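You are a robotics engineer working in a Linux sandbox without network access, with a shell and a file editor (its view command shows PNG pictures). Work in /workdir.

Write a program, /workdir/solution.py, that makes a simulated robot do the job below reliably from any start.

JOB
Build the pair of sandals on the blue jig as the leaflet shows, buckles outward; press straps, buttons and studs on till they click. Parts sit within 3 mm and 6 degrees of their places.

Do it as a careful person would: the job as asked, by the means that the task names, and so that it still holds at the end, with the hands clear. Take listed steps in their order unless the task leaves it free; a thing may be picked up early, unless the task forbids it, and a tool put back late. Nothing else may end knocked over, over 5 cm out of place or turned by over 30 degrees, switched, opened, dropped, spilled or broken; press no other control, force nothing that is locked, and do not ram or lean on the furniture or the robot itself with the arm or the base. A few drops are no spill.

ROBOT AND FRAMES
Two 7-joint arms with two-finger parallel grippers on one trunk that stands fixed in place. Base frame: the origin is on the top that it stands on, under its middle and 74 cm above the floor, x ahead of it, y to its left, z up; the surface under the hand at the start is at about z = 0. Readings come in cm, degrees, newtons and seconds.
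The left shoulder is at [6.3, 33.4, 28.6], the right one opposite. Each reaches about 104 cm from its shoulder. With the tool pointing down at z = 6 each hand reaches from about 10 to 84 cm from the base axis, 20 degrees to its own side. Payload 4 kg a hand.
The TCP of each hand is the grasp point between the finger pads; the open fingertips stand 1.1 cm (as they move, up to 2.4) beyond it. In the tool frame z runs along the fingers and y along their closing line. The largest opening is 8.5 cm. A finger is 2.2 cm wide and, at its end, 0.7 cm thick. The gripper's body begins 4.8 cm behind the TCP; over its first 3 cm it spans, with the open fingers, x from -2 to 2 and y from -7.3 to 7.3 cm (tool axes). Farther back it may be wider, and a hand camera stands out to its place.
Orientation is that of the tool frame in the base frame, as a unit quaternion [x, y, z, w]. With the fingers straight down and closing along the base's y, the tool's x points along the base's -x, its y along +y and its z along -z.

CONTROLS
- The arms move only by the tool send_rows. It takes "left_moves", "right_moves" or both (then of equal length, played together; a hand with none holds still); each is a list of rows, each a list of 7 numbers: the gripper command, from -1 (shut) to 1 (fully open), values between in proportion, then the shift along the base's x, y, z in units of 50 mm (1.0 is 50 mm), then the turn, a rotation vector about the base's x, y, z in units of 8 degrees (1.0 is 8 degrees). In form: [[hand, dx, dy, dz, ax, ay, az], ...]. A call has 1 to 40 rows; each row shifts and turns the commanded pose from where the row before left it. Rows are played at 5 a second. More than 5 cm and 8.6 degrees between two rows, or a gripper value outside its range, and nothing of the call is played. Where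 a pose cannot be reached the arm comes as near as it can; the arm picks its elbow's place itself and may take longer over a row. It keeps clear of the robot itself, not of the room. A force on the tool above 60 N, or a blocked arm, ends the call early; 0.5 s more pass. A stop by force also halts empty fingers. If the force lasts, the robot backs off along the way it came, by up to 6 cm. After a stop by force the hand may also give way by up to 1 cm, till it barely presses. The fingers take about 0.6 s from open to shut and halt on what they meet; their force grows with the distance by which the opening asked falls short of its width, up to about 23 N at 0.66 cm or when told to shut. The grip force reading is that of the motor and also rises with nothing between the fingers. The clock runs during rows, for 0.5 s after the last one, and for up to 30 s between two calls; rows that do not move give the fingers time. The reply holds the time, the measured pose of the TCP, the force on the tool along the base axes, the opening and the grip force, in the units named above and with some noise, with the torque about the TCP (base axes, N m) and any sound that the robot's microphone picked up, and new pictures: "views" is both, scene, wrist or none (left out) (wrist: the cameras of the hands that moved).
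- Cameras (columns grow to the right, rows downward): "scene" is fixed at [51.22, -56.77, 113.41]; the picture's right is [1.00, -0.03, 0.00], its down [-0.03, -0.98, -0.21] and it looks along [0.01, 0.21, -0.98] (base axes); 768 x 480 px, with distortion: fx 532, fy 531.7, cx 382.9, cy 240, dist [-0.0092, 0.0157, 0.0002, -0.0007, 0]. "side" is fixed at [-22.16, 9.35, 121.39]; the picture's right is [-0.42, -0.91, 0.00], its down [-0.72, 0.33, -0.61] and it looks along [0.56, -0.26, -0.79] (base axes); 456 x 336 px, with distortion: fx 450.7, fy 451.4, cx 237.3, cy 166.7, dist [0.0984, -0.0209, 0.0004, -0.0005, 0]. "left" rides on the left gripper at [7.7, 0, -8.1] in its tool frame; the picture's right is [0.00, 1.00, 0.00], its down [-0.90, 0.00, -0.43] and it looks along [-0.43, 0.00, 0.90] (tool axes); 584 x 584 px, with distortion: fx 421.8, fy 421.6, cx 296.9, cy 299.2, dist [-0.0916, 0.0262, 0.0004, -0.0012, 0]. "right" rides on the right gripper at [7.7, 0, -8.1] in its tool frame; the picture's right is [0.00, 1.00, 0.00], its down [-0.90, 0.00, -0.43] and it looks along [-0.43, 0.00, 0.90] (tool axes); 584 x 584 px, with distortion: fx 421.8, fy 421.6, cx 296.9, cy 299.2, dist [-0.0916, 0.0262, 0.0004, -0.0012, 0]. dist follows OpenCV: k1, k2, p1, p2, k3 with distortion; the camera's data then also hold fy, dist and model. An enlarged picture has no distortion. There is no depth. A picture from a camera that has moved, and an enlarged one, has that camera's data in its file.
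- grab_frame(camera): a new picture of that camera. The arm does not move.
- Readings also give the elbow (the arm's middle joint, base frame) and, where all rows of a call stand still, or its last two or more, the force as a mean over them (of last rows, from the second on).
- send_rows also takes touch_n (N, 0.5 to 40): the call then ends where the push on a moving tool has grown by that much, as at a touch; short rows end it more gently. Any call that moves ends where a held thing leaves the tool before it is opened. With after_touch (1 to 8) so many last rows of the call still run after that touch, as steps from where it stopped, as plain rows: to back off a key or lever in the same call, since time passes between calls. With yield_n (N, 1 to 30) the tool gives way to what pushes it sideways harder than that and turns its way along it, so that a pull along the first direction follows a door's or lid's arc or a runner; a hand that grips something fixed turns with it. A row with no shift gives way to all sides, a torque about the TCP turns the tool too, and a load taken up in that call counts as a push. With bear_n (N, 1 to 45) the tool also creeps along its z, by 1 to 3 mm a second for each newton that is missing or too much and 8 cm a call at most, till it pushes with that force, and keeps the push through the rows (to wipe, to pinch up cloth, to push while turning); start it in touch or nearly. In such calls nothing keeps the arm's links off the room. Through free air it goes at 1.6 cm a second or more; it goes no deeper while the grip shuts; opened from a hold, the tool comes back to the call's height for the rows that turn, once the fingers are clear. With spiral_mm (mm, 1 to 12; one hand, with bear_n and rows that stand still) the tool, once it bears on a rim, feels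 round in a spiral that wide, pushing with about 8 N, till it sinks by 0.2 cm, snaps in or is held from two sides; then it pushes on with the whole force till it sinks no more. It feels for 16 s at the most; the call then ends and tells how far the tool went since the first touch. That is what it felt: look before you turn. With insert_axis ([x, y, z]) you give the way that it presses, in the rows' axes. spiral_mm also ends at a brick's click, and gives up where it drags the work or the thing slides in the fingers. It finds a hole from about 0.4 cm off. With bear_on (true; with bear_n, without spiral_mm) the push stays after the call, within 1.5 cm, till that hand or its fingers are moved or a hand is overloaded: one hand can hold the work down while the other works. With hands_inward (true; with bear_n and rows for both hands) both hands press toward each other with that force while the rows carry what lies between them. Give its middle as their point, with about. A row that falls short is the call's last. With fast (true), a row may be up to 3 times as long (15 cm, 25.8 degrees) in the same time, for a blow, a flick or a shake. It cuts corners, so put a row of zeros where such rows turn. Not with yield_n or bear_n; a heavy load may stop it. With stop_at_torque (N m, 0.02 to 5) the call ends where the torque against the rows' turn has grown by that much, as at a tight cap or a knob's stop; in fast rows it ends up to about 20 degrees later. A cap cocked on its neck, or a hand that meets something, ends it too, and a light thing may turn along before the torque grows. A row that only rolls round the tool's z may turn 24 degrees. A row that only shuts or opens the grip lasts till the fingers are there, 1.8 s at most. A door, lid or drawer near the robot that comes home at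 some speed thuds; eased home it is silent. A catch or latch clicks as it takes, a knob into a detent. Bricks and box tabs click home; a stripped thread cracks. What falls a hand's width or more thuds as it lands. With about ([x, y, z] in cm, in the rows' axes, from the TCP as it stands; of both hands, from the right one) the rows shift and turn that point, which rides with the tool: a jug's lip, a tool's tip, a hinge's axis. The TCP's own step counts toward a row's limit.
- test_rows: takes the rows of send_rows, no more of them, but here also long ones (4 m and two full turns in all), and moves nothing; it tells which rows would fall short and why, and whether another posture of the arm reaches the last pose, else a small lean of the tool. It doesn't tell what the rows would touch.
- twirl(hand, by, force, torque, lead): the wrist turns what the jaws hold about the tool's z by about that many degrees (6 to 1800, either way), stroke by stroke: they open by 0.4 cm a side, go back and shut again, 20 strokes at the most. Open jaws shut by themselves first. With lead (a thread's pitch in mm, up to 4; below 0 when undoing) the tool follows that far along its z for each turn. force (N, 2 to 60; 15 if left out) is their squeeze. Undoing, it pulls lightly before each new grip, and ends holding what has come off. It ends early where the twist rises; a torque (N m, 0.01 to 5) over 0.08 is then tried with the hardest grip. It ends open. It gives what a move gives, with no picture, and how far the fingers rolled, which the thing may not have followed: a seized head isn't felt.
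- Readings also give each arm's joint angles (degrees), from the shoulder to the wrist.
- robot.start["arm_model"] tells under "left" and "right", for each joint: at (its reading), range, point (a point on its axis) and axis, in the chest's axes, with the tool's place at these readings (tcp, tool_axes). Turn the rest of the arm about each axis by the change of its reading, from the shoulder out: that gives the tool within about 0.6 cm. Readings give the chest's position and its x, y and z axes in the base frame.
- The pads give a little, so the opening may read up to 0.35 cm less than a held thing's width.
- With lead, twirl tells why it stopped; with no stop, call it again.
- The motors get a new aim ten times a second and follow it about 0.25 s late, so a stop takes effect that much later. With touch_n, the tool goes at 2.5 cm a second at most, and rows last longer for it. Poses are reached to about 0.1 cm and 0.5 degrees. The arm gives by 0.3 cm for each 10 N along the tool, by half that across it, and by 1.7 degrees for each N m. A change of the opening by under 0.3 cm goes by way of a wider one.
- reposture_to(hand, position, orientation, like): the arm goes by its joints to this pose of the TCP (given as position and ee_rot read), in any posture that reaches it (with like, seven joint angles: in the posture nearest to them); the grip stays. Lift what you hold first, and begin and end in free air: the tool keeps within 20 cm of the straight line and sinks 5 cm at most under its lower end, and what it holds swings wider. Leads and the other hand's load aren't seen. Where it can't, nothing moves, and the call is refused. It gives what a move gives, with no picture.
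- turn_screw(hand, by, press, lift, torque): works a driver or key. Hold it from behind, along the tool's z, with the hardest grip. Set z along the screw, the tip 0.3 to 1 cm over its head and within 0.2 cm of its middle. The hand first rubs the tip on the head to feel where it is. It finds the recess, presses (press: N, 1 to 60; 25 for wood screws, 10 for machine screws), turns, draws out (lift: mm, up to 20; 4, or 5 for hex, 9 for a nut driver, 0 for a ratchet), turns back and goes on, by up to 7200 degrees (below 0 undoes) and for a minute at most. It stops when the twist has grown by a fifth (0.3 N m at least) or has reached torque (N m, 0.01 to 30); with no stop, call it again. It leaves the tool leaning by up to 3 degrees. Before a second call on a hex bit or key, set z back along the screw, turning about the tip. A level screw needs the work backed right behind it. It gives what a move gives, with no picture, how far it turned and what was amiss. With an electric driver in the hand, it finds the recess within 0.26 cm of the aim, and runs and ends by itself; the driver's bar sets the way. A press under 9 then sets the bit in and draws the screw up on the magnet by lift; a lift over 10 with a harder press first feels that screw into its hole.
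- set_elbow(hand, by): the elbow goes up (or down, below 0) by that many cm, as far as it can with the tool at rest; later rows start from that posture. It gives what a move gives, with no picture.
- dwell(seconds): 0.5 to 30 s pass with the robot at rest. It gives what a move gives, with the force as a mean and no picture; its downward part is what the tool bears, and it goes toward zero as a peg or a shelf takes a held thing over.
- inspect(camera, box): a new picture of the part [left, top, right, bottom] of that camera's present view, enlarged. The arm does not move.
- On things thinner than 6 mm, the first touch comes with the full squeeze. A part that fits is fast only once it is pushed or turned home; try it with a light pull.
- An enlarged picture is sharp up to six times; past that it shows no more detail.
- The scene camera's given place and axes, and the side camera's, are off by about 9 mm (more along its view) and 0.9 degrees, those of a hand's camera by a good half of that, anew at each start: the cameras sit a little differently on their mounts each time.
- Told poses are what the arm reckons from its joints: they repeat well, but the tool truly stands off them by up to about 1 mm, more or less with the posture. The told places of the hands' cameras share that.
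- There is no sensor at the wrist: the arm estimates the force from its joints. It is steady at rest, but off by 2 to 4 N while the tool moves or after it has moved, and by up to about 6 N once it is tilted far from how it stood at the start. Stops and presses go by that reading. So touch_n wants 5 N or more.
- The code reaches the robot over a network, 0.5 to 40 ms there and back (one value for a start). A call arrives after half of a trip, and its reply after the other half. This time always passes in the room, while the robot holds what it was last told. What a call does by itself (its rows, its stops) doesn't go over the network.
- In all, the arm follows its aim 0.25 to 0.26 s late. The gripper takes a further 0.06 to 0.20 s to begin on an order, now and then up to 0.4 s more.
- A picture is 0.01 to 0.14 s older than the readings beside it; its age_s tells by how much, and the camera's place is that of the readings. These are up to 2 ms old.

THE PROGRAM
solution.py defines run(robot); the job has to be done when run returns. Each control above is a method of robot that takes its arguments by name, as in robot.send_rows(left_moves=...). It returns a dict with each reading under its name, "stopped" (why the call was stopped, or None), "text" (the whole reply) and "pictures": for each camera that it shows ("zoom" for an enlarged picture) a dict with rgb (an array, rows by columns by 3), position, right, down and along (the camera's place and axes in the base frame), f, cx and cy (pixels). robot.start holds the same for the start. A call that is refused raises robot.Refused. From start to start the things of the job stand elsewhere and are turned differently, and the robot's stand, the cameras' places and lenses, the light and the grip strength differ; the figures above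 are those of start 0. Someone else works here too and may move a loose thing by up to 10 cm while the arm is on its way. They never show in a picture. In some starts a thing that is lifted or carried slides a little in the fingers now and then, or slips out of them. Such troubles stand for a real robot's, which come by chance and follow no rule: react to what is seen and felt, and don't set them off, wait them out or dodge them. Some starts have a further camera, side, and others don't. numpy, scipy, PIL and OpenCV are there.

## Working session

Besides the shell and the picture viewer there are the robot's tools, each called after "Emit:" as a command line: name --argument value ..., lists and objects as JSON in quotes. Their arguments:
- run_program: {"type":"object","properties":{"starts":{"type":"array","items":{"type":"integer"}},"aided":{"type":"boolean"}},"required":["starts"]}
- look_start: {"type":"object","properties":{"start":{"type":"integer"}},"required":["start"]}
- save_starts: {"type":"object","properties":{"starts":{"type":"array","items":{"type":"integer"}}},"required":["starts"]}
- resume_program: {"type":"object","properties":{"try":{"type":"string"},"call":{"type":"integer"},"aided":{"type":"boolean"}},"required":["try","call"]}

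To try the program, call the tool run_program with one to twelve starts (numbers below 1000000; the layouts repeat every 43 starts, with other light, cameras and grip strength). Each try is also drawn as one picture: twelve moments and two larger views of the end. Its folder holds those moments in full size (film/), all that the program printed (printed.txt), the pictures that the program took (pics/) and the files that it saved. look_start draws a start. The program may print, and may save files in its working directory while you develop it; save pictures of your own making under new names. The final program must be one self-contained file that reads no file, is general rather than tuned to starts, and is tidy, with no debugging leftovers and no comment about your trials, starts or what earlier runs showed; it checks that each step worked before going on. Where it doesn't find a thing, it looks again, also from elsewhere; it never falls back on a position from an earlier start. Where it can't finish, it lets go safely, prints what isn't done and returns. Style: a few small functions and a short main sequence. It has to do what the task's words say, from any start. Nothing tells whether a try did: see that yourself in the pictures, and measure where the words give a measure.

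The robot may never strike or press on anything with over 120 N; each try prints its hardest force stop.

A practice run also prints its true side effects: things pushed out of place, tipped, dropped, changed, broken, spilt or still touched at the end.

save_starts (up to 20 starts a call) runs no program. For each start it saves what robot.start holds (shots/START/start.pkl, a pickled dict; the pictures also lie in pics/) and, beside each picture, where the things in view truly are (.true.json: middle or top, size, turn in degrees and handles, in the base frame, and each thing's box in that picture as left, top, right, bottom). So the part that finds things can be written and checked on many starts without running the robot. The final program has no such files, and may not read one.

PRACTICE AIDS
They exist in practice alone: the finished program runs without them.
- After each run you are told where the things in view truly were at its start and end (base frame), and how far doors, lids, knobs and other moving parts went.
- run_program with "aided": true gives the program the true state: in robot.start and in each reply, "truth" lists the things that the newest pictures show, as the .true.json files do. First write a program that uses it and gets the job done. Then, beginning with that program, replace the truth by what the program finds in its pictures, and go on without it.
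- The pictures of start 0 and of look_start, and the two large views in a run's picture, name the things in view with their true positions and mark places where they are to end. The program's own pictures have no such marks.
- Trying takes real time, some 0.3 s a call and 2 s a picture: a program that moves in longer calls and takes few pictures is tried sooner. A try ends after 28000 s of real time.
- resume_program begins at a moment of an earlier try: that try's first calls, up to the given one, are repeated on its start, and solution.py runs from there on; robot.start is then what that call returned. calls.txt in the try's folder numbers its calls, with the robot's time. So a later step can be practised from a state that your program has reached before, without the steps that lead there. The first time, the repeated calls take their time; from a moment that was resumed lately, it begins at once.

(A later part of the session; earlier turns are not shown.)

```bash
cd /workdir && cat src/f_plan.py src/e_know.py
```

```text
# ---------------------------------------------------------------- planning a carry

STEEPEST = 65       # the tool's greatest slant near the table
PLAY = 0.9          # how much wider than a part the fingers open


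@dataclass(eq=False)
class Seat:
    """The place where a part belongs."""
    shape: Shape
    base: 'Seat'            # the seat of what it is mounted on; None on the table
    offset: np.ndarray      # its pose on that
    entry: float = 0.0      # how far above the seat it first meets what guides it
    floor: float = 0.0      # how high the surface around it stands above its underside
    clicks: bool = False
    thing: Thing = None     # the part, once it is there

    @property
    def pose(self):
        return self.base.thing.pose @ self.offset if self.base else self.offset


@dataclass
class Reach:
    """One end of a carry: the tool's pose at the part, and the one above it where free air begins."""
    arm: Arm
    grip: Grip
    hold: np.ndarray        # the tool in the part's frame
    opening: float
    low: np.ndarray
    lift: float             # how far it goes straight up from there
    high: np.ndarray
    joints: np.ndarray
    cost: float
    seat: Seat = None
    grounded: bool = False  # whether the fingertips have to go right down to what the part lies on
    run_up: tuple = (0, 0, 0)       # how far beside the part the fingers come down


def holds(part, grip):
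    """The tool poses, in the part's frame, for a grip: either way round, and tilted about the closing line.

    A tilted finger bears with its lower corner, and one that is all but upright with one side of its pad.
    """
    point, depth, up = grip.point, grip.depth, Z
    if lean(part.pose) > 30:
        point, depth, up = point + 0.4 * Z * (lean(part.pose) < 135), min(0.5, part.shape.size[2] / 2), part.pose[2, :3]
    for flip, tilt in product((-90, 90), (0, 1, -1, 10, -10, 20, -20, 30, -30, 37, -37, 43, -43, 50, -50, 58, -58)):
        cos, sin, _ = heading(abs(tilt))
        sunk = depth + min(sin, 0.14)
        behind = sunk * sin / cos
        chord = min(behind + sunk * cos / max(sin, 0.01), 2.2 / cos)
        from_corner = grip.span / 2 + 0.5 if abs(tilt) == 1 else chord / 2 - behind
        hold, side = frame(point, (grip.angle + flip) * Z), np.copysign(1, tilt)
        hold = hold @ frame(turn=np.degrees(np.arctan2(up @ hold[:3, 0], up[2])) * Y)
        if chord >= grip.span:
            corner = frame((side * from_corner, 0, -sunk), (180 + tilt) * Y)
            yield hold @ corner @ frame((1.1 * side, 0, -fingertip(grip.width)))


def fouls(shape, grip, hold):
    """Whether some other piece of the part is in the fingers' way."""
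    x, y, z = apply(inv(hold), shape.corners).T
    return np.any((abs(x) < 1.1) & (abs(abs(y) - grip.width / 2 - 1.3) < 0.7) & (z < fingertip(grip.width)))


def lowest_tip(tool, gap):
    return apply(tool, np.vstack(finger_blocks(gap)))[:, 2].min()


def reach_for(bench, arm, part, grip, hold, lift, ignore, aside=0):
    """How the arm gets to a part in this hold and away with it, straight up at first; None if it cannot.

    A hand that stays aside opens wider, and draws the part over as it shuts.
    """
    low, load = part.pose @ hold @ frame(aside * Y), Thing(part.shape, inv(hold))
    joints, opening = arm.posture(low), min(grip.width + PLAY + 2 * abs(aside), WIDE_OPEN)
    if joints is None or slant(low) > STEEPEST:
        return None
    room = bench.clearance(arm, joints, opening, ignore=ignore)
    start = raised(low, lift)
    back = low[:3, 2] / low[2, 2] * max(CARRY_HEIGHT - underside(part) - lift, 1.5)
    rises = sorted((back, back + 6 * unit(part.centre * [1, 1, 0]), back * Z),
                   key=lambda rise: bench.stray(part.centre + rise) > bench.stray(part.centre) + 2)
    for rise in rises if room > bench.tightest else ():
        way = [arm.posture(frame(share * rise) @ start) for share in (0.25, 0.6, 1)]
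        if all(posture is not None for posture in way):
            rooms = [room] + [bench.clearance(arm, posture, grip.width, load, ignore) for posture in way]
            rooms.append(bench.clearance(arm, way[-1], ignore=ignore) - 0.3)
            if min(rooms) > bench.tightest and min(rooms[-2:]) > TIGHTEST:
                cost = 5 * max(slant(low), 2 * slant(low) - 48) + strain(joints) + strain(way[-1])
                cost += 150 * max(1.2 - min(rooms), 0) ** 2 + 300 * abs(aside)
                return Reach(arm, grip, hold, opening, low, lift, frame(rise) @ start, way[-1], cost)
    return None


def tip_left(shape, hold):
    """How far a part in this hold is still tipped over when it is laid down, to settle as upright as can be."""
    limit = 59 if hold[2, 0] > 0 else 44        # the camera needs room when it is underneath
    least = 89 if shape.period == 30 else 72    # from less, a round part rocks over onto its crown
    return max(slant(hold) - limit - 5, least) if slant(hold) > limit else 0


def drawback(shape, grip, hold):
    """A cost for a hold that is second choice or leaves the part tipped over."""
    tip = tip_left(shape, hold)
    return grip.risk + 40 * (0.5 < slant(hold) < 2) + 16 * tip + 3 * max(tip - 80, 0) ** 2


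def from_the_side(bench, part, reach):
    """The reach with as long a run-up as there is room for, to get under the cloth's edge."""
    for shift in np.outer((3, 2, 1, 0), unit(reach.low[:3, 0] * [1, 1, 0])):
        joints = reach.arm.posture(frame(shift) @ reach.low)
        if joints is not None and bench.clearance(reach.arm, joints, reach.opening, ignore=[part]) > 0:
            break
    return replace(reach, run_up=shift, cost=reach.cost + 50 * (3 - norm(shift)))


def doubt(bench, reach):
    """A cost for clutter or cloth under the fingers or before the camera, and for being like pick-ups that failed."""
    width, low = reach.grip.width, reach.low
    tips = apply(low, [(0, side * (width / 2 + PLAY), fingertip(width)) for side in (1, -1)])
    likeness = [(low[:3, 1] @ old.low[:3, 1]) ** 2 * (width == old.grip.width)
                + (reach.arm is old.arm and abs(reach.joints - old.joints).max() < 40)
                for old in bench.balked if norm(origin(low - old.low)) < 3]
    cloth = bench.veil(tips.mean(0), origin(low @ CAMERA_MOUNT)) / 2 + 50 * (cdist(tips + reach.run_up, bench.cloth) < 2.5).sum()
    return 20 * (cdist(tips, bench.clutter) < 1.6).sum() + cloth + 300 * sum(likeness)


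def pick_ups(bench, part, grips, ignore):
    """All the ways to pick a part up as it lies, the most promising first."""
    on_rest = len(part.shape.levels) > 1 and abs(underside(part) - part.shape.levels[0]) < 0.3
    floor = max(underside(part) - 0.7 * on_rest, 0)
    choices = [(drawback(part.shape, grip, hold), grip, hold)
               for grip in grips if grip.leans[0] <= lean(part.pose) < grip.leans[1] for hold in holds(part, grip)]
    for risk, grip, hold in sorted(choices, key=lambda choice: choice[0] + 5 * slant(part.pose @ choice[2])):
        low = part.pose @ hold
        lack = max(floor + 0.1 - lowest_tip(low, grip.width), 0)
        hold = inv(part.pose) @ raised(low, lack)
        glances_off = part.shape.under_edge and abs(low[2, 1]) > 0.2 and lack > 0
        if lack > (0.3 if lean(part.pose) < 1 else 0.8) or glances_off or fouls(part.shape, grip, hold):
            continue
        for arm in bench.arms:
            for aside in (0,) if grip.mounts or grip.width > 3 else (0, 1, -1):
                if reach := reach_for(bench, arm, part, grip, hold, 1.8, ignore, aside):
                    reach = from_the_side(bench, part, reach) if bench.under_cloth(part) else reach
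                    cost = reach.cost + risk + doubt(bench, reach) + bench.effort(arm, reach.joints) / 6
                    yield replace(reach, cost=cost, grounded=lack > 0)
                    break


def set_downs(bench, pick, seat, ignore):
    """All the ways to put a part that is held like this into a seat."""
    if seat.base:
        level = seat.pose[2, 3] + seat.floor + 0.7
        ignore = ignore + [seat.base.thing] + [t for t in bench.mounted if t.pose[2, 3] + t.shape.size[2] < level]
    for spin in range(0, 360, seat.shape.period if seat.base else 360):
        part = Thing(seat.shape, seat.pose @ frame(turn=spin * Z))
        short = max(underside(part) + seat.floor - lowest_tip(part.pose @ pick.hold, pick.grip.width), 0)
        if short < (0.1 if seat.base else 1.5):
            if reach := reach_for(bench, pick.arm, part, pick.grip, pick.hold, seat.entry + short + 1, ignore):
                swing = abs(reach.joints - pick.joints).max()
                yield replace(reach, seat=seat, cost=reach.cost + 200 * short + swing / 5 + 15 * bench.stray(part.centre))


def best_carry(bench, part, seat, ignore):
    """The cheapest way for an upright part into a seat, as cost, pick-up and set-down."""
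    best = np.inf, None, None
    for pick in pick_ups(bench, part, [grip for grip in part.shape.grips if grip.mounts], ignore):
        if 5 * slant(pick.low) + pick.grip.risk + 30 > best[0]:
            break
        if pick.cost + 5 * slant(pick.low) + 25 < best[0]:
            for put in set_downs(bench, pick, seat, ignore):
                best = min(best, (pick.cost + put.cost, pick, put), key=itemgetter(0))
    return best


def free_spots(bench, part, lie):
    """Seats on the bare table with room for a part that lies like this, the handiest first."""
    taken = np.vstack([bench.clutter] + [balls_of(thing)[:, :3] for thing in bench.things()]) * [1, 1, 0]
    grid = apply(bench.jig.pose, [(x, y, 0) for x, y in product(range(-38, 39, 2), range(-34, 25, 2))])
    rooms = np.minimum(KDTree(taken).query(grid)[0],
                       [room_around(np.r_[spot + Z, 0][None], [bench.jig] + bench.fixtures) for spot in grid])
    away = cdist(grid[:, :2], [arm.shoulder[:2] for arm in bench.arms])
    merit = np.minimum(rooms, part.shape.size.max() / 2 + 6) - np.maximum(abs(away - 46) - 14, 0).min(1)
    merit = np.where((rooms > part.shape.size[0] / 2 + 2) & (away.min(1) > 16), merit - bench.stray(grid) / 2, -np.inf)
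    lying = Thing(part.shape, lie)
    for _ in range(10):
        spot = grid[merit.argmax()]
        for yaw in range(0, 360, 45) if np.isfinite(merit.max()) else ():
            pose = frame(spot, yaw * Z) @ frame(-np.r_[lying.centre[:2], underside(lying)]) @ lie
            there = Thing(part.shape, pose)
            if min(room_around(np.insert(taken, 3, 0, axis=1), [there]), room_around(balls_of(there), [bench.jig])) > 2:
                yield Seat(part.shape, None, pose)
        merit[norm(grid - spot, axis=1) < 10] = -np.inf


def onward_cost(bench, part, seat, ignore):
    """What it takes to go on with a part that is laid down like this; one that is tipped settles on its side."""
    if lean(part.pose) < 1:
        return best_carry(bench, part, seat, ignore)[0] if seat else 0
    picks = pick_ups(bench, part.leaning(90), part.shape.grips, ignore)
    return next((pick.cost - 150 for pick in picks), np.inf)


def best_stop(bench, part, picks, seat):
    """The cheapest way to a spot from which the part is easier to bring to its seat, as for best_carry."""
    best = np.inf, None, None
    for rank, pick in enumerate(sorted(picks, key=lambda reach: reach.cost)[:24]):
        if best[1] and (rank > 5 or pick.cost + 150 > best[0]):
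            break
        lie = frame(turn=tip_left(part.shape, pick.hold) * unit(np.cross(Z, pick.hold[:3, 2])))
        puts = [put for stop in free_spots(bench, part, lie) for put in set_downs(bench, pick, stop, [part])]
        for tried, put in enumerate(sorted(puts, key=lambda reach: reach.cost)):
            if pick.cost + put.cost + 120 + 8 * tried < best[0]:
                onward = onward_cost(bench, Thing(part.shape, put.seat.pose), seat, [part])
                best = min(best, (pick.cost + put.cost + min(onward, 1200), pick, put), key=itemgetter(0))
    return best


def plan_carry(bench, part, seat=None):
    """Pick-up and set-down of the next carry: into the seat if that can be, or else to a handier spot."""
    cost, pick, put = best_carry(bench, part, seat, [part]) if seat and lean(part.pose) < 1 else (np.inf, None, None)
    if cost > 700:
        picks = islice(pick_ups(bench, part, part.shape.grips, [part]), 80)
        _, pick, put = min((cost - 350, pick, put), best_stop(bench, part, picks, seat), key=itemgetter(0))
    return pick, put


# ---------------------------------------------------------------- getting to know the place

def jig_sightings(robot):
    """Places of large blue patches in the first pictures, the likeliest first."""
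    patches = []
    for picture in robot.start['pictures'].values():
        view = View(picture)
        patches += [(area, view.on_level(middle, 1)) for _, middle, area in Sight(view, 'blue').blobs()]
    return [place for area, place in sorted(patches, key=lambda patch: -patch[0])
            if area > 30 and place[0] > 12 and norm(place) < 90]


def fit_jig(jig, sight):
    """The jig as one view shows it, allowing for a camera that sits askew."""
    return fit(fit(jig, [sight], (2, 2, 1, 0, 0, 3), 2.0), [sight], (1, 1, 1, 2, 2, 2), 0.4)


def find_jig(bench):
    for place in jig_sightings(bench.robot)[:3] + [40 * heading(a) for a in (0, -45, 45)]:
        view = bench.look(place, 70, 48, lambda aim: 4 * slant(aim))
        for guess in recognise(Sight(view, 'blue'), [JIG]):
            sight = Sight(view.arm.picture(guess.centre, 34), 'blue')
            jig = max((guess.turned(a * Z) for a in range(0, 360, 90)), key=lambda jig: fit_jig(jig, sight).support)
            if fit_jig(jig, sight).support > 0.4:
                return fit(jig, [sight], ON_TABLE, 1.0)
    raise Setback('the jig is nowhere to be seen')


def jig_views(bench, arm):
    """Views of the jig from near and far, each with the hand turned another way."""
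    views = []

    def dislike(aim):
        return 4 * abs(slant(aim) - 20) + 300 * max([0] + [aim[:3, 1] @ view.tool[:3, 1] for view in views])

    for distance in 32, 32, 19, 19, 32, 19:
        views.append(bench.look(bench.jig.centre, 30, distance, dislike, [arm]))
    return views


def calibrate(arm, jig, views):
    """Find how the hand's camera truly sits, and the jig's exact pose."""
    marks = []
    for view in views:
        sight = Sight(view, 'blue')
        seen = fit_jig(jig, sight)
        points, planes, found = sight.edges(seen, 0.1)
        if seen.support > 0.25:
            marks.append((view.tool, apply(inv(seen.pose), points[found]), planes[found] @ view.pose[:3, :3]))
    if len(marks) < 3:
        raise Setback(f'the {arm.name} camera cannot make out the jig')

    def poses(x):
        return CAMERA_MOUNT @ frame(x[:3], x[3:6]), jig.pose @ frame((*x[6:8], 0), x[8] * Z)

    def misses(x):
        mount, pose = poses(x)
        off = [(apply(inv(tool @ mount) @ pose, points) * planes).sum(1) for tool, points, planes in marks]
        return np.r_[np.concatenate(off), 0.02 * x]

    arm.mount, jig.pose = poses(least_squares(misses, np.zeros(9)).x)


def survey_views(bench, spread=0.5):
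    """Views of the table all round the jig; the camera goes this share of the way out from above the jig."""
    views = []
    for x, y in (-36, -17), (-36, 17), (0, 22), (30, 17), (30, -17), (0, -22):
        point, eye = apply(bench.jig.pose, [[x, y, 0], [spread * x, spread * y - 4, 48]])
        views.append(bench.look(point, 60, 50, lambda aim: 10 * norm(origin(aim) - eye)))
    return views


def best_place(views, shape, poses):
    """Of these poses, the one at which the shape's rim best parts its colour from the table's."""
    poses, score = np.array(poses), 0
    for view, side in product(views, (-1, 1)):
        points = (shape.rims[:, :3] + 0.6 * side * shape.rims[:, 3:6]) @ poses[:, :3, :3].transpose(0, 2, 1)
        shares = sample(view.channel(shape.colour), view.project(points + poses[:, None, :3, 3]))
        if side < 0:
            inside = shares
        else:
            score += np.nansum(np.clip(inside - shares, -0.15, 0.15), axis=1)
    return Thing(shape, poses[score.argmax()])


def find_room(views, jig):
    """The wall behind the jig, the one to its right, and the leaflet that leans between them."""
    back, side = (best_place(views, WALL, [jig.pose @ frame(turn=(bearing + skew) * Z) @ frame(far * Y)
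                                           for skew in range(-6, 7) for far in np.arange(30, 60, 0.4)])
                  for bearing in (0, -90))
    feet = product(np.arange(-18, 22, 0.8), np.arange(15, 31, 0.8), range(-6, 7, 2))
    poses = [jig.pose @ frame((x, y, 0.2), skew * Z) @ frame(turn=62 * X) for x, y, skew in feet]
    return [back, side, best_place(views, LEAFLET, poses)]


def plausible(bench, thing):
    """Whether a part could lie there: near the jig, and not within the table, a wall or the leaflet."""
    x, y, _ = apply(inv(bench.jig.pose), thing.centre)
    room = room_around(np.r_[thing.centre, 0][None], bench.fixtures)
    return abs(x) < 66 and abs(y) < 48 and min(room, underside(thing)) > -0.5


def same_place(thing, other):
    """Whether two sightings are likely to be of one part."""
    apart = norm((other.centre - thing.centre)[:2])
    return other.shape.colour == thing.shape.colour and apart < min(3.5, 0.8 + thing.shape.size[0] / 2)


def take_stock(bench, view, colours):
    """Add the parts that a view shows to the loose ones; of two in one place, the better fit stays."""
    for colour in colours:
        sight = Sight(view, colour, POLE[:3] + bench.mounted + [thing for thing in bench.loose if thing.examined])
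        for thing in recognise(sight, bench.shapes(colour)):
            rivals = [other for other in bench.loose if same_place(thing, other) and not other.examined]
            if all(thing.support > rival.support for rival in rivals) and plausible(bench, thing):
                bench.loose = [other for other in bench.loose if other not in rivals] + [thing]


def forget_doubtful(bench):
    bench.loose = [t for t in bench.loose if t.examined or t.support > (0.3 if t.shape.period == 360 else 0.6)]


def find_clutter(bench, views):
    """Note the points round the jig at which no view shows bare table, and which of them the cloth covers."""
    cells, bare, amber = apply(bench.jig.pose, np.mgrid[-60:48:0.5, -45:37:0.5, 0:1].T[0]), False, False
    for view in views:
        shades = np.nan_to_num(np.log(sample(view.rgb, view.project(cells)) + 0.02), nan=-9)
        grey, shade = np.ptp(shades, axis=2) < 0.17, shades.mean(2)
        even = cv2.morphologyEx(shade, cv2.MORPH_GRADIENT, np.ones((3, 3))) < 0.2
        bare |= grey & even & (abs(shade - np.median(shade[grey & (shade > -3)])) < 0.55)
        tinted = np.uint8(sample(view.channel('amber'), view.project(cells)) > 0.8)
        amber |= cv2.morphologyEx(tinted, cv2.MORPH_OPEN, np.ones((7, 7))) > 0
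    bench.clutter, bench.cloth = cells[::2, ::2][~bare[::2, ::2]], cells[::2, ::2][amber[::2, ::2]]
    for thing in bench.loose:
        if thing.pose[2, 3] < 0.5 and thing.support > 0.6:
            offsets = abs(apply(inv(thing.pose), bench.clutter) - thing.shape.centre)
            bench.clutter = bench.clutter[(offsets > thing.shape.size / 2 + 1.5).any(1)]


def get_to_know(bench):
    """Find the jig, the room and the loose parts, and calibrate both hands' cameras."""
    bench.jig = find_jig(bench)
    bench.mounted.append(bench.jig)
    views = survey_views(bench)
    bench.fixtures = POLE + find_room(views, bench.jig)
    for arm in bench.arms:
        bench.choose_berth(arm)
    for arm in sorted(bench.arms, key=lambda arm: arm is not views[-1].arm):
        calibrate(arm, bench.jig, jig_views(bench, arm))
    bench.fixtures = POLE + find_room(views, bench.jig)
    for view in views:
        take_stock(bench, view, sorted({shape.colour for shape in PARTS}))
    forget_doubtful(bench)
    find_clutter(bench, views)


def face_buckle(bench, thing, views):
    """Turn an arched strap round if its buckle is on the other leg, which takes a view of one leg from outside."""
    across = thing.pose[:3, 0] * np.sign(thing.shape.buckle[0])

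    def sideways(camera):
        return unit(origin(camera) - thing.centre) @ across

    view = max(views, key=lambda view: abs(sideways(view.pose)))
    if abs(sideways(view.pose)) < 0.3:
        view = bench.look(thing.centre, 12, 28, lambda aim: 1500 * max(0.5 - abs(sideways(aim)), 0))
    side, pose = np.sign(sideways(view.pose)), fit(thing, [bench.sight(view, thing)], ON_TABLE, 0.4).pose
    spot = thing.shape.buckle * [side, side, 1] + block((0, -0.25, -0.15), (0, 0.25, 0.15))
    bare = np.nanmedian(sample(view.channel('pink'), view.project(apply(pose, spot)))) > 0.4
    if bare == (side > 0):
        thing.pose = thing.pose @ frame(turn=180 * Z)


def shows_underside(bench, thing):
    """Whether a round part that lies flat shows the sharp edge that only its underside has."""
    view = bench.look(thing.centre, thing.shape.size[0] + 2, 19, lambda aim: 600 * norm(np.cross(aim[:3, 2], thing.pose[:3, 2])))
    pose = fit(thing, [bench.sight(view, thing)], ON_TABLE, 0.3).pose
    face = thing.shape.size[2] * Z * (lean(pose) < 90)
    on, off = (sample(view.rgb, view.project(apply(pose, circle(radius, face, 6)))) for radius in thing.shape.under_edge)
    return np.median((off[:, 1] + 0.05) / (on[:, 1] + 0.05)) < 0.935


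def close_view(bench, thing, *earlier):
    """A slanting view of a thing, from another side than the earlier ones."""
    rays = [unit(thing.centre - origin(view.pose)) for view in earlier]

    def dislike(aim):
        end_on = max(0.42 - abs(aim[:3, 2] @ thing.pose[:3, 0]), 0) if thing.shape in ARCHES and not rays else 0
        alike = sum(max(aim[:3, 2] @ ray - 0.8, 0) for ray in rays)
        return 5 * abs(slant(aim) - 30) + 600 * end_on + 2500 * alike + bench.veil(thing.centre, origin(aim))

    return bench.look(thing.centre, norm(thing.shape.size) + 5, 28, dislike)


def settled(thing, sights):
    """The thing laid quite flat, and at its usual height, as far as it is off by no more than a fit may err."""
    flat = 180 * round(lean(thing.pose) / 180)
    if abs(lean(thing.pose) - flat) < min(25 / norm(thing.shape.size), 6):
        thing = thing.leaning(flat)
        rise = min(np.subtract(thing.shape.levels, underside(thing)), key=abs)
        if 0.01 < abs(rise) < 0.25:
            thing.pose = fit(Thing(thing.shape, raised(thing.pose, rise)), sights, ON_TABLE, 0.3).pose
    return thing


def make_out(bench, sights, guess):
    """The part that two sights show near a guess: as parts are laid out if that fits, or else however it lies."""
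    def merit(thing):
        expected = thing in found or thing is askew[-1] and guess.examined
        return thing.support + 0.04 * expected + 0.04 * (lean(thing.pose) < 20) + 0.1 * (thing.shape in bench.upset)

    shapes = bench.shapes(guess.shape.colour)
    found = [fit_both(thing, sights, ON_TABLE, 0.3) for thing in recognise(sights[0], shapes)]
    sure = [thing for thing in found if thing.certain]
    if sure:
        return min(sure, key=lambda thing: norm(thing.centre - guess.centre))
    if lean(guess.pose) < 1 and guess.shape.period == 30:       # half hidden, it makes no patch of its own
        nearby = [replace(guess, pose=frame(shift) @ guess.pose) for shift in circle(1.1, 0 * Z, 8)]
        found += [fit_both(thing, sights, ON_TABLE, 0.8) for thing in nearby]
    fallen = [thing for masks in zip(*map(Sight.masks, sights)) for thing in recognise_fallen(sights, masks, shapes)]
    askew = [fit_both(thing, sights, ANYHOW, 0.4) for thing in fallen + [guess]]
    return settled(max(found + askew, key=merit), sights)


def study(bench, guess):
    """What lies near a guess, and the two sights that show it best.

    More views are taken while it only half fits, and fresh ones if it lies at the pictures' edge.
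    """
    thing, views = guess, [close_view(bench, guess)]
    for _ in range(3):
        views.append(close_view(bench, thing, *views))
        sights = sorted((bench.sight(view, guess) for view in views),
                        key=lambda sight: -sight.support(thing) * len(sight.contour(thing)[0]))[:2]
        aim, thing = thing.centre, make_out(bench, sights, thing)
        centred = norm(thing.centre - aim) < 2.5
        if thing.support < 0.45 or thing.certain and centred:
            break
        if not centred:
            views = [close_view(bench, thing)]
    return thing, sights


def examine(bench, guess):
    """Look closely at what was seen from afar, and return what is there now."""
    try:
        thing, sights = study(bench, guess)
    finally:
        bench.loose.remove(guess)
    if not (thing.credible and plausible(bench, thing)):
        return None
    if thing.shape in bench.upset and thing.shape.under_edge and abs(thing.pose[2, 2]) > 0.7:
        if shows_underside(bench, thing) != (lean(thing.pose) > 90):
            thing = settled(fit_both(thing.turned(180 * thing.pose[:3, 0]), sights, ANYHOW, 0.4), sights)
    bench.loose = [other for other in bench.loose if not same_place(thing, other)] + [thing]
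    thing.examined = True
    if thing.shape in ARCHES and lean(thing.pose) < 1:
        face_buckle(bench, thing, [sight.view for sight in sights])
    return thing


def locate(bench, shapes):
    """A loose part of one of these shapes, freshly measured. What is gone is sought nearby, then everywhere."""
    colours = {shape.colour for shape in shapes}

    def promise(thing):
        if thing.examined:
            return thing.support + (2 if thing.certain else -2)
        return thing.support if thing.shape in shapes else 0.8 - thing.support

    for spread in None, 0.3, 0.75:
        if spread:
            bench.loose = [thing for thing in bench.loose if thing.certain or thing.shape.colour not in colours]
            for view in survey_views(bench, spread):
                take_stock(bench, view, colours)
        while guesses := [t for t in bench.loose if t.shape in shapes or t.shape.colour in colours and not t.examined]:
            guess = max(guesses, key=promise)
            with suppress(Setback):
                thing = examine(bench, guess)
                if thing and thing.shape in shapes and (thing.certain or guess.examined):
                    forget_doubtful(bench)
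                    return thing
                if guess.examined:
                    take_stock(bench, bench.look(guess.centre, 44, 42, lambda aim: 3 * slant(aim)), colours)
    raise Setback(f'the {shapes[0].name} is nowhere to be seen')
```

```bash
cd /workdir && cat src/c_arm.py src/d_bench.py src/z_dev.py
```

```text
# ---------------------------------------------------------------- the arms

UPPER_ARM, FOREARM, HAND = 42.08, 31.43, 30.95
JOINT_LOW = np.array([-105, -40, -180, 8, -165, -113, -168])
JOINT_HIGH = np.array([105, 115, 180, 142, 165, 113, 168])
REST = np.array([0, 0, 0, 62, 0, 110, 0])
STAGE = np.array([25, 40, 25, 60, 20, 40, 45])      # how far the joints go at a time with a load
WIDE_OPEN = 8.5


def fingertip(gap):
    """How far the fingertips stand beyond the TCP."""
    return np.sqrt(5.75 ** 2 - (gap / 2 - 0.55) ** 2) - 3.3


def finger_blocks(gap):
    """Pads, their backing and the knuckles, in the tool frame."""
    tip, inner = fingertip(gap), gap / 2
    one = [block((-1.1, inner, tip - 3.75), (1.1, inner + 0.7, tip)),
           block((-1.1, inner + 0.3, tip - 4.2), (1.1, inner + 1.4, tip - 0.65)),
           block((-1.9, inner + 0.3, -7.8), (1.9, inner + 3.1, tip - 4.2))]
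    return one + [piece * [1, -1, 1] for piece in one]


@lru_cache(maxsize=None)
def hand_points(gap):
    """Points all over the hand, in the tool frame, and the room that each wants around it."""
    body = [block((-2, -6.3, -9.5), (2, 6.3, -4.8)), block((-5.2, -3.8, -17), (4, 3.8, -8)),
            block((6.4, -2.2, -11.3), (9.8, 2.2, -8)), block((4, -4.5, -16.3), (7.8, 4.5, -13.5))]
    inner_links = block((-1.9, -gap / 2, -4), (1.9, gap / 2, fingertip(gap) - 5))
    rows = []
    for pieces, spacing, room in ((finger_blocks(gap) + [inner_links], 1.2, 0.3), (body, 2.5, 0.8)):
        for piece in pieces:
            ticks = [np.linspace(a, b, int((b - a) / spacing) + 2) for a, b in zip(piece.min(0), piece.max(0))]
            rows += [(*point, room) for point in product(*ticks)]
    return np.array(rows)


class Arm:
    """One arm with its gripper and camera."""

    def __init__(self, robot, name):
        self.robot, self.name, self.reply = robot, name, robot.start
        side = 1 if name == 'left' else -1
        self.signs = np.array([-side, 1, side, 1, side, 1, side])
        self.shoulder = np.array([6, 33 * side, 28.57])
        self.lens = robot.start['pictures'][name]
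        self.offset = origin(self.tool) - origin(View(self.lens).tool)
        self.mount, self.gains = CAMERA_MOUNT, None
        self.aim, self.opening = self.tool, WIDE_OPEN       # as last commanded
        self.berth = -12 * side                             # the first joint's angle while it waits
        self.load = None                                    # the held part, in the tool frame
        self.clicks = 0                                     # joints heard to snap, less those heard to pop

    def reading(self, key):
        return np.array(self.reply[f'{self.name}_{key}'], float)

    @property
    def tool(self):
        return frame(self.reading('position'), Rotation.from_quat(self.reading('ee_rot')).as_rotvec(degrees=True))

    @property
    def gap(self):
        return float(np.clip(self.reading('finger_gap'), 0, WIDE_OPEN))

    @property
    def joints(self):
        return self.reading('joint angles') * self.signs

    @property
    def parked(self):
        """The raised posture in which the arm waits."""
        return np.r_[self.berth, REST[1:6], np.clip(self.joints[6], -150, 150)]

    @property
    def empty(self):
        return self.gap < 0.15 or 'left the tool' in str(self.reply['stopped'])

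    def posture(self, tool):
        """The joint angles for a tool pose with the elbow up, or None where it is out of reach."""
        wrist = apply(tool, -HAND * Z) - self.shoulder
        bend = np.arccos(np.clip((wrist @ wrist - UPPER_ARM ** 2 - FOREARM ** 2) / (2 * UPPER_ARM * FOREARM), -1, 1))
        pitch = np.arccos(unit(wrist)[2]) - np.arctan2(FOREARM * np.sin(bend), UPPER_ARM + FOREARM * np.cos(bend))
        swing, pitch, bend = np.degrees([np.arctan2(wrist[1], wrist[0]), pitch, bend])
        rest = frame(turn=-(pitch + bend) * Y) @ frame(turn=-swing * Z) @ tool
        twist, nod, roll = np.degrees([np.arctan2(rest[1, 2], rest[0, 2]), np.arccos(np.clip(rest[2, 2], -1, 1)),
                                       np.arctan2(-rest[2, 1], rest[2, 0])])
        if abs(twist) > 110:
            twist, nod, roll = twist % 360 - 180, -nod, roll % 360 - 180
        joints = np.array([swing, pitch, 0, bend, twist, nod, roll])
        return joints if np.all((joints > JOINT_LOW) & (joints < JOINT_HIGH)) else None

    def skeleton(self, joints):
        """The tool pose at these joint angles, and balls (place, radius) that cover the links."""
        link, places = frame(self.shoulder), [self.shoulder * [1, 1, 0], self.shoulder]
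        for k, length in enumerate((UPPER_ARM, FOREARM, HAND / 2)):
            link = link @ frame(turn=joints[2 * k] * Z) @ frame(turn=joints[2 * k + 1] * Y) @ frame(length * Z)
            places.append(origin(link))
        balls = np.vstack([np.linspace(a, b, 8) for a, b in zip(places, places[1:])])
        return link @ frame(HAND / 2 * Z, (joints[6] + 180) * Z), np.c_[balls, np.repeat([5, 6.5, 6, 5], 8)]

    def note(self, reply, aim):
        """Take in the reply to a move; True if the move ran to its end."""
        self.reply, heard = reply, str(reply.get('heard', ''))
        arrived = not reply['stopped'] and 'out of reach' not in reply['text']
        self.aim = aim if arrived else self.tool
        self.clicks += heard.count('snap') - heard.count('pop')
        if self.load and self.empty:
            raise Setback(f'the {self.load.shape.name} slipped out of the fingers')
        return arrived

    def swing(self, joints, halvings=1):
        """Go by the joints to this posture; True if nothing stopped it."""
        tool, _ = self.skeleton(joints)
        try:
            reply = self.robot.reposture_to(
                hand=self.name, position=origin(tool).tolist(), like=(joints * self.signs).tolist(),
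                orientation=Rotation.from_matrix(tool[:3, :3]).as_quat().tolist())
        except self.robot.Refused as refusal:
            if halvings == 0:
                raise Setback(f'the {self.name} arm finds no way') from refusal
            return all(self.swing(stop, halvings - 1) for stop in ((self.joints + joints) / 2, joints))
        return self.note(reply, tool)

    def slide(self, *goals, pace=2.0, **options):
        """Go straight from one tool pose to the next, by at most pace cm a row; True if nothing stopped it."""
        steps = []
        for start, goal in zip((self.aim, *goals), goals):
            way = np.r_[origin(goal) - origin(start), turn_of(goal @ inv(start))]
            count = int(max(norm(way[:3]) / pace, norm(way[3:]) / 7)) + 1
            steps += [way / count / [5, 5, 5, 8, 8, 8]] * count
        rows = np.insert(steps + [np.zeros(6)], 0, 2 * self.opening / WIDE_OPEN - 1, axis=1).tolist()
        return all(self.note(self.robot.send_rows(**{f'{self.name}_moves': rows[k:k + 40]}, **options), goals[-1])
                   for k in range(0, len(rows), 40))

    def glide(self, joints):
        """Like swing, but slowly; in short stages, as the elbow drifts sideways during rows."""
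        way = np.linspace(self.joints, joints, 2 * int((abs(joints - self.joints) / STAGE).max()) + 3)
        for halfway, stop in zip(way[1::2], way[2::2]):
            self.slide(self.skeleton(halfway)[0], self.skeleton(stop)[0])
            if self.reply['stopped'] or not self.swing(stop):
                return False
        return True

    def lower(self, depth, touch):
        """Go slowly straight down, till the push has grown by touch newtons."""
        start = self.aim
        self.slide(raised(start, -depth), pace=0.15, touch_n=touch)
        if "row's line" in str(self.reply['stopped']):
            self.aim = raised(start, (self.tool - start)[2, 3])

    def press(self, done, limit):
        """Push down little by little till done() or the push reaches the limit, then ease off."""
        for _ in range(16):
            if done() or self.reading('contact_force')[2] > limit:
                break
            self.lower(0.09, 20)
        self.ease_off()

    def ease_off(self):
        self.slide(raised(self.aim, (self.tool - self.aim)[2, 3]))

    def open_to(self, opening):
        self.opening = min(opening, WIDE_OPEN)
        self.slide(self.aim)

    def picture(self, point, width):
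        """A view from the hand's camera of about this width around a point."""
        lens, side = self.lens, len(self.lens['rgb'])
        local = apply(inv(self.tool @ self.mount), point)
        ray = local[:2] / local[2]
        middle = [lens['cx'], lens['cy']] + lens['f'] * ray * (1 + lens['dist'][0] * min(ray @ ray, 1))
        size = int(np.clip(lens['f'] * width / local[2], side / 6, side))
        left, top = np.clip(middle - size / 2, 0, side - size).astype(int).tolist()
        reply = self.robot.inspect(camera=self.name, box=[left, top, left + size, top + size])
        view = View(reply['pictures']['zoom'], self)
        self.gains = view.gains
        return view


# ---------------------------------------------------------------- the workbench

POLE = [Thing(Shape('camera pole', 'black', [block(low, high)]), np.eye(4)) for low, high in (
    ((-4.3, -4.3, 0), (4.3, 4.3, 5)), ((-3, -3, 0), (3, 3, 10)),
    ((-11, -2.7, 9), (7.2, 2.7, 12)), ((-3, -2, 12), (2, 2, 100)))]
DICE = np.random.default_rng(0)
CARRY_HEIGHT = 10.5
TIGHTEST = -0.35        # the least room that will do; the balls' radii hold a margin


def room_around(balls, things):
    """How far the balls (place, radius) stay from the boxes round the things; below 0 where they cut in."""
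    room = np.inf
    for thing in things if len(balls) else ():
        local = thing.pose[:3, :3].T @ (balls[:, :3] - origin(thing.pose)).T
        low, high = thing.shape.boxes.transpose(1, 2, 0)[..., None]
        beyond = np.maximum(low - local[:, None], local[:, None] - high)
        gaps = norm(np.maximum(beyond, 0), axis=0) + np.minimum(beyond.max(0), 0)
        room = min(room, (gaps - balls[:, 3]).min())
    return room


def balls_of(thing):
    return np.insert(thing.corners[::len(thing.shape.corners) // 80 + 1], 3, 0.3, axis=1)


def strain(joints):
    """A cost that grows near the joints' limits, with the elbow drawn back and with the wrist straight."""
    spare = np.minimum(joints - JOINT_LOW, JOINT_HIGH - joints)
    return 3 * (np.maximum(12 - spare, 0).sum() + max(-joints[1], 0) + max(15 - abs(joints[5]), 0))


def detours(start, goal):
    """Lists of postures from start to goal: direct, with the arm drawn up more and more, and then at random."""
    def drawn(joints, share, scatter=0):
        toward = (REST - joints) * [0, 1, 1, 1, 1, 1, 0] + DICE.normal(size=7) * scatter * [2, 1, 0, 1, 2, 1, 3]
        return np.clip(joints + share * toward, JOINT_LOW, JOINT_HIGH)

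    yield [goal]
    for share in 0.1, 0.25, 0.5, 1:
        yield [drawn((start + goal) / 2, share), goal]
        yield [drawn(start, share), drawn(goal, share), goal]
    for first, second in DICE.uniform(0.1, 1, (80, 2)):
        yield [drawn(start, first, 20), drawn(goal, second, 20), goal]
        yield [drawn(start, first / 2, 30), drawn(start, 1), drawn(goal, 1), drawn(goal, second / 2, 30), goal]


class Bench:
    """Both arms and all that is known to stand around them."""

    def __init__(self, robot):
        self.robot = robot
        self.arms = [Arm(robot, 'left'), Arm(robot, 'right')]
        self.jig, self.fixtures, self.loose, self.mounted = None, list(POLE), [], []
        self.clutter = np.zeros((0, 3))     # points where the table is not bare
        self.cloth = np.zeros((0, 3))       # those of them that the cloth covers
        self.unmounted = list(PARTS)
        self.bumps = []                     # where the tool was when an arm met something
        self.balked = []                    # pick-ups that failed
        self.upset = set()                  # shapes of which a part may have turned over
        self.tightest = TIGHTEST            # less for a part that cannot be got at otherwise

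    @property
    def clicks(self):
        return sum(arm.clicks for arm in self.arms)

    def things(self, *without):
        return [thing for thing in self.loose + self.mounted if thing not in without]

    def shapes(self, colour):
        """What a loose part of this colour can be."""
        return [shape for shape in dict.fromkeys(self.unmounted) if shape.colour == colour]

    def sight(self, view, thing, *extra):
        """What the view shows of one thing among the others."""
        others = [t for t in self.things(thing) if t in self.mounted or t.examined or t.credible]
        return Sight(view, thing.shape.colour, POLE[:3] + others + list(extra))

    def veil(self, point, eye):
        """A cost for looking at a point across the cloth."""
        return 25 * (norm((self.cloth - point - 6 * unit(eye - point))[:, :2], axis=1) < 5).sum()

    def under_cloth(self, part):
        return part.shape.size.max() < 4 and np.any(norm(self.cloth - part.centre, axis=1) < 3)

    def stray(self, points):
        """How far points lie beyond the jig's surroundings, toward the table's edges."""
        return np.maximum(norm((points - self.jig.centre)[..., :2], axis=-1) - 28, 0)

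    def other(self, arm):
        return self.arms[arm is self.arms[0]]

    def choose_berth(self, arm):
        """Let an arm wait turned aside if the jig lies before it, as far as the walls allow."""
        before_it = abs(self.jig.centre[1] - arm.shoulder[1]) < 18
        for outward in range(50 if before_it else -12, -60, -10):
            arm.berth = outward * np.sign(arm.shoulder[1])
            if room_around(arm.skeleton(arm.parked)[1][16:], self.fixtures) > 6:
                break

    def clearance(self, arm, joints, gap=WIDE_OPEN, load=None, ignore=()):
        """The least room that the arm, with a load in its tool frame, has to spare in a posture."""
        tool, links = arm.skeleton(joints)
        hand = hand_points(round(gap, 1))
        hand = np.c_[apply(tool, hand[:, :3]), hand[:, 3]]
        if load:
            hand = np.vstack([hand, balls_of(Thing(load.shape, tool @ load.pose))])
        balls = np.vstack([hand, links[12:]])
        near = [t for t in self.things(*ignore) if norm(origin(t.pose - tool)) < 18 + t.shape.size.max() * 0.7]
        idle_tool, idle = self.other(arm).skeleton(self.other(arm).parked)
        idle = np.vstack([idle, np.r_[apply(idle_tool, -8 * Z), 11.5]])
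        return min(room_around(balls, self.fixtures), room_around(balls[balls[:, 2] < 12] + [0, 0, 0.3, 0], near),
                   (cdist(balls[:, :3], idle[:, :3]) - idle[:, 3] - balls[:, 3:]).min(),
                   cdist(hand[:, :3], links[:12, :3]).min() - 5.8, balls[balls[:, 3] > 0.5, 2].min() - 0.8,
                   *(-0.3 for bump in self.bumps if norm(origin(tool) - bump) < 10))

    def route(self, arm, goal):
        """Postures that lead to the goal past the things in the way."""
        def room_at(joints):
            return self.clearance(arm, joints, arm.gap, arm.load)

        enough = 0.9 * min(1.5, room_at(arm.joints), room_at(goal)) - 0.1
        best_room, best = min(enough, 0) - 0.2, None
        for stops in detours(arm.joints, goal):
            way = [np.linspace(a, b, int(abs(b - a).max() / 12) + 5) for a, b in zip([arm.joints] + stops, stops)]
            rooms = list(takewhile(lambda room: room > best_room, map(room_at, DICE.permutation(np.vstack(way)))))
            if len(rooms) == sum(map(len, way)):
                best_room, best = min(rooms), stops
            if best_room > enough:
                break
        if best is None:
            raise Setback(f'the {arm.name} arm has no free way')
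        return best

    def follow_route(self, arm, goal):
        """Go to a posture, gently with a load. From anything unseen, back off and keep away."""
        for stop in self.route(arm, goal):
            start = arm.joints
            if not (arm.glide if arm.load else arm.swing)(stop):
                self.bumps.append(origin(arm.tool))
                arm.swing(start)
                raise Setback(f'the {arm.name} arm met something')

    def travel(self, arm, joints):
        """Take the arm through free air to a posture, with the other arm out of the way."""
        self.park(self.other(arm))
        self.follow_route(arm, joints)

    def park(self, arm):
        if abs(arm.joints - arm.parked).max() > 8:
            self.follow_route(arm, arm.parked)

    def effort(self, arm, joints):
        """The cost of going to a posture from where the arms are."""
        idle = self.other(arm)
        return abs(joints - arm.joints).max() + abs(idle.joints - idle.parked).max() + strain(joints)

    def look(self, point, width, distance, dislike, arms=None):
        """Go and look at a point. dislike rates an aim: a pose at the camera with z toward the point."""
        options = []
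        for lean, bearing, roll in product((5, 20, 35, 50), range(0, 360, 30), range(0, 360, 30)):
            aim = frame(point, lean * heading(bearing)) @ frame(distance * Z, 180 * heading(roll / 2))
            for arm in arms or self.arms:
                joints = arm.posture(aim @ frame(turn=17 * Y) @ frame(-origin(arm.mount)))
                if joints is not None:
                    options.append((dislike(aim) + self.effort(arm, joints), arm, joints, origin(aim)))
        columns = np.vstack([arm.skeleton(REST)[1][:12, :3] for arm in self.arms])
        for _, arm, joints, eye in sorted(options, key=lambda option: option[0])[:300]:
            ray = np.linspace(point, eye, 20)[2 if width < 40 else 14:]
            in_view = room_around(np.insert(ray, 3, 1.5, axis=1), self.fixtures) > 0 and cdist(ray, columns).min() > 6.5
            if in_view and self.clearance(arm, joints) > 2.5:
                with suppress(Setback):
                    self.travel(arm, joints)
                    return arm.picture(point, width)
        raise Setback('there is no place to look from')


# ---- dev
import pickle, time, traceback, re
np.set_printoptions(precision=2, suppress=True, linewidth=200)
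LOG=[]; T0=time.time(); NPIC=[0]
def ps(T):
    return '%s %s'%(origin(T).round(2),Rotation.from_matrix(T[:3,:3]).as_euler('ZYX',degrees=True)[::-1].round(1))
class Rec:
    def __init__(s,robot):
        s.r=robot; s.start=robot.start; s.Refused=robot.Refused; s.t=0; s.n=0
    def __getattr__(s,name):
        def call(**kw):
            s.n+=1
            try: r=getattr(s.r,name)(**kw)
            except s.Refused as e:
                LOG.append((name,kw,str(e))); print('  REFUSED',name,str(e)[:150],np.round(kw.get('like',0))); raise
            q={k:v for k,v in r.items() if k!='pictures'}
            q['pictures']={c:dict(p,rgb=cv2.imencode('.jpg',p['rgb'],[1,97,cv2.IMWRITE_JPEG_SAMPLING_FACTOR,cv2.IMWRITE_JPEG_SAMPLING_FACTOR_444])[1]) for c,p in (r.get('pictures') or {}).items()}
            LOG.append((name,kw,q)); s.t=r.get('time',s.t)
            if name=='inspect': NPIC[0]+=1
            elif name in('send_rows','reposture_to'):
                h=kw.get('hand') or ('left' if 'left_moves' in kw else 'right')
                extra=[l for l in r['text'].split('\n') if l and not l.startswith(('left_','right_','time','chest','truth','left joints','right joints','head pan','stops so far'))]
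                print('   #%d t%.0f %s %s p%s F%s gap %.2f'%(s.n,s.t,name[:4],h[0],np.array(r[h+'_position']),np.array(r[h+'_contact_force']).round(0),r[h+'_finger_gap']),np.round(r[h+'_joint angles']).astype(int) if name[0]=='r' else '',re.sub(r'stopped in row \d+ .\w+ hand.: the force on the tool changed.*got','TOUCH',' '.join(extra))[:200])
            return r
        return call
VIEWS=[]; FITS=[]
def pk(t): return (t.shape.name,t.pose.copy(),float(t.support))
_vi=View.__init__
def _v(s,picture,arm=None):
    _vi(s,picture,arm); s.n=len(LOG)
    if arm: VIEWS.append(dict(n=s.n,arm=arm.name,gap=arm.gap,gains=s.gains))
View.__init__=_v
_si=Sight.__init__
def _s(s,view,colour,others=(),*a,**k): _si(s,view,colour,others,*a,**k); s.others=[pk(t) for t in others if t not in POLE]
Sight.__init__=_s
_fit=fit
def fit(thing,sights,slack,reach,axes=np.eye(4)):
    out=_fit(thing,sights,slack,reach,axes); who=__import__('sys')._getframe(1).f_code.co_name
    if who not in('<listcomp>','<genexpr>','recognise','recognise_fallen','fit_both','check_load'):
        FITS.append(dict(who=who,a=pk(thing),b=pk(out),sights=[(s.view.n,s.others) for s in sights],slack=slack,reach=reach,axes=axes,n=sights[-1].view.n))
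        print('  fit #%d %s %s %s %.2f'%(sights[-1].view.n,who,thing.shape.name,ps(inv(thing.pose)@out.pose),out.support))
    return out
_recognise=recognise
def recognise(sight,*a,**k):
    who=__import__('sys')._getframe(1).f_code.co_name
    for t in _recognise(sight,*a,**k):
        FITS.append(dict(who='recognise',a=pk(t),b=pk(t),sights=[(sight.view.n,sight.others)],n=sight.view.n))
        yield t
SNAP=[]
def snap(tag,**k):
    b=BENCH; SNAP.append(dict(tag=tag,n=len(LOG),fix=[t.pose for t in b.fixtures[4:]],loose=[pk(t)+(t.examined,) for t in b.loose],mounted=[pk(t) for t in b.mounted],clutter=b.clutter,cloth=b.cloth,balked=[],replies=[{k:v for k,v in a.reply.items() if k!='pictures'} for a in b.arms],**k))
def logfit(who,a,b,sights):
    FITS.extend(dict(who=who,a=pk(a),b=pk(b),sights=[(s.view.n,s.others) for s in sights[:i+1]],n=sights[i].view.n) for i in range(len(sights)))
_mo=make_out
def make_out(bench,sights,guess):
    c=time.process_time(); t=_mo(bench,sights,guess); logfit('make_out',guess,t,sights)
    print('  see #%d #%d %s (%.2f) -> %s %s %.2f cpu %.1f'%(sights[0].view.n,sights[1].view.n,guess.shape.name,guess.support,t.shape.name,ps(t.pose),t.support,time.process_time()-c)); return t
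_su=shows_underside
def shows_underside(bench,t):
    u=_su(bench,t); T=[x['tilt'] for x in LOG[-1][2].get('truth') or [] if 'tilt' in x and norm(np.array(x.get('centre',[0,0,99]))-t.centre)<1]
    print('  FLIP #%d'%len(LOG),t.shape.name,u,T,'WRONG' if T and (T[0]>90)!=u else ''); return u
_fb=fit_both
def fit_both(thing,sights,*a):
    t=_fb(thing,sights,*a)
    if __import__('sys')._getframe(1).f_code.co_name=='lies_home':
        logfit('lies_home',thing,t,sights); print('  HOME #%d %s %s dz %.2f sup %.2f'%(sights[1].view.n,t.shape.name,ps(inv(thing.pose)@t.pose),(t.corners-thing.corners)[:,2].max(),t.support))
    return t
_cl=check_load
def check_load(bench,arm):
    a=arm.load; v=_cl(bench,arm); A,B=(replace(t,pose=v.tool@t.pose) for t in (a,arm.load)); ax=level_axes(v.tool)[:3,:3]
    FITS.append(dict(who='check_load',a=pk(A),b=pk(B),sights=[(v.n,[pk(t) for t in bench.things()])],n=v.n))
    print('  load #%d %s %s %.2f'%(v.n,(B.centre-A.centre)@ax,(turn_of(B.pose@inv(A.pose))@ax).round(1),B.support)); return v
_pc=plan_carry
def plan_carry(bench,part,seat=None):
    snap('plan',part=bench.loose.index(part),seat=seat and seat.pose); c=time.process_time(); pick,put=_pc(bench,part,seat)
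    if time.time()-T0>LIMIT: raise TimeoutError
    if pick is None:
        print('NOPLAN',part.shape.name,ps(part.pose)); NOPLAN.append(1)
        if len(NOPLAN)>2: NOPLAN.clear(); raise KeyError
        return pick,put
    print('PLAN',part.shape.name,ps(part.pose),round(part.support,2),pick.arm.name,'tilt',round(slant(pick.low)),'cost',round(pick.cost),round(put.cost),'home' if put.seat is seat else 'RELAY '+ps(put.seat.pose),'cpu %.1f'%(time.process_time()-c)); return pick,put
_in=insert
def insert(arm,seat,home):
    n=len(LOG); ok=_in(arm,seat,home); T=[l[2] for l in LOG[n:]]; h=arm.name
    print('  INS',seat.shape.name,'OK' if ok else 'MISS','#%d'%n,(np.array(T[0][h+'_position'])-origin(home))@level_axes(home)[:3,:2],' '.join('%.2f/%.0f%s'%(r[h+'_position'][2]-home[2,3],r[h+'_contact_force'][2],'<%s>'%r['heard'] if r.get('heard') else '') for r in T[1:])); return ok
_pa=press_again
def press_again(bench,part): print('! PRESS AGAIN',part.shape.name); _pa(bench,part)
NOPLAN=[]; LIMIT=3300; SEEN=[]; DROP=0.0; SEED=1
_pu=pick_up
PEND=[]
def drop(arm,rng):
    print('! DROP',arm.load.shape.name); load=arm.load; arm.load=None; a=arm.aim
    t=frame(origin(a),rng.uniform(0,20)*heading(rng.uniform(0,360)))@frame(-origin(a))@a
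    if (q:=arm.posture(t)) is not None and BENCH.clearance(arm,q)>2.5: arm.slide(t)
    arm.open_to(arm.gap+1.5); arm.load=load; arm.open_to(0)
def pick_up(bench,part,reach):
    PEND.clear(); _pu(bench,part,reach); arm=reach.arm; key=(part.shape.name,len(bench.mounted))
    if 'truth' in bench.robot.start and key not in SEEN:
        SEEN.append(key); rng=np.random.default_rng([len(SEEN),int(abs(bench.jig.centre[1])*100),SEED])
        if rng.random()<DROP*(0.6 if part.shape.rims is not None else 1):
            f=rng.uniform(-.3,1.1)
            if f<0: drop(arm,rng)
            PEND.append((min(f,1),rng))
_gl=Arm.glide
def _g(arm,joints):
    if PEND and arm.load:
        f,rng=PEND.pop(); _gl(arm,arm.joints+f*(joints-arm.joints)); drop(arm,rng)
    return _gl(arm,joints)
Arm.glide=_g
_ds=do_step
def do_step(bench,seats):
    seats=[s for s in seats if s.base.thing]
    try: seats and _ds(bench,seats)
    except (Setback,KeyError) as e: print('Not done (dev):',[s.shape.name for s in seats if not s.thing],e)
_bi=Bench.__init__
def _b(s,robot):
    global BENCH; _bi(s,robot); BENCH=s
Bench.__init__=_b
_run=run
def run(robot):
    rec=Rec(robot); import sys; out=sys.stdout
    if type(robot).__name__!='Replay': sys.stdout=open('log.txt','w',buffering=1)
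    try: _run(rec)
    except Exception: traceback.print_exc(file=__import__('sys').stdout)
    finally:
        if type(robot).__name__!='Replay':
            pickle.dump((robot.start,LOG),open('log.pkl','wb'))
        pickle.dump(SNAP,open('snap.pkl','wb'))
        pickle.dump((VIEWS,FITS,{a.name:a.mount for a in BENCH.arms}),open('fits.pkl','wb'))
        if type(robot).__name__!='Replay':
            sys.stdout=out; print(''.join([l for l in open('log.txt') if l.startswith(('Not','Trace','Setb','Both')) and 'slipped' not in l][-4:]),end='')
        print('END sim %.0f real %.0f cpu %.0f pics %d'%(rec.t,time.time()-T0,time.process_time(),NPIC[0]))
```

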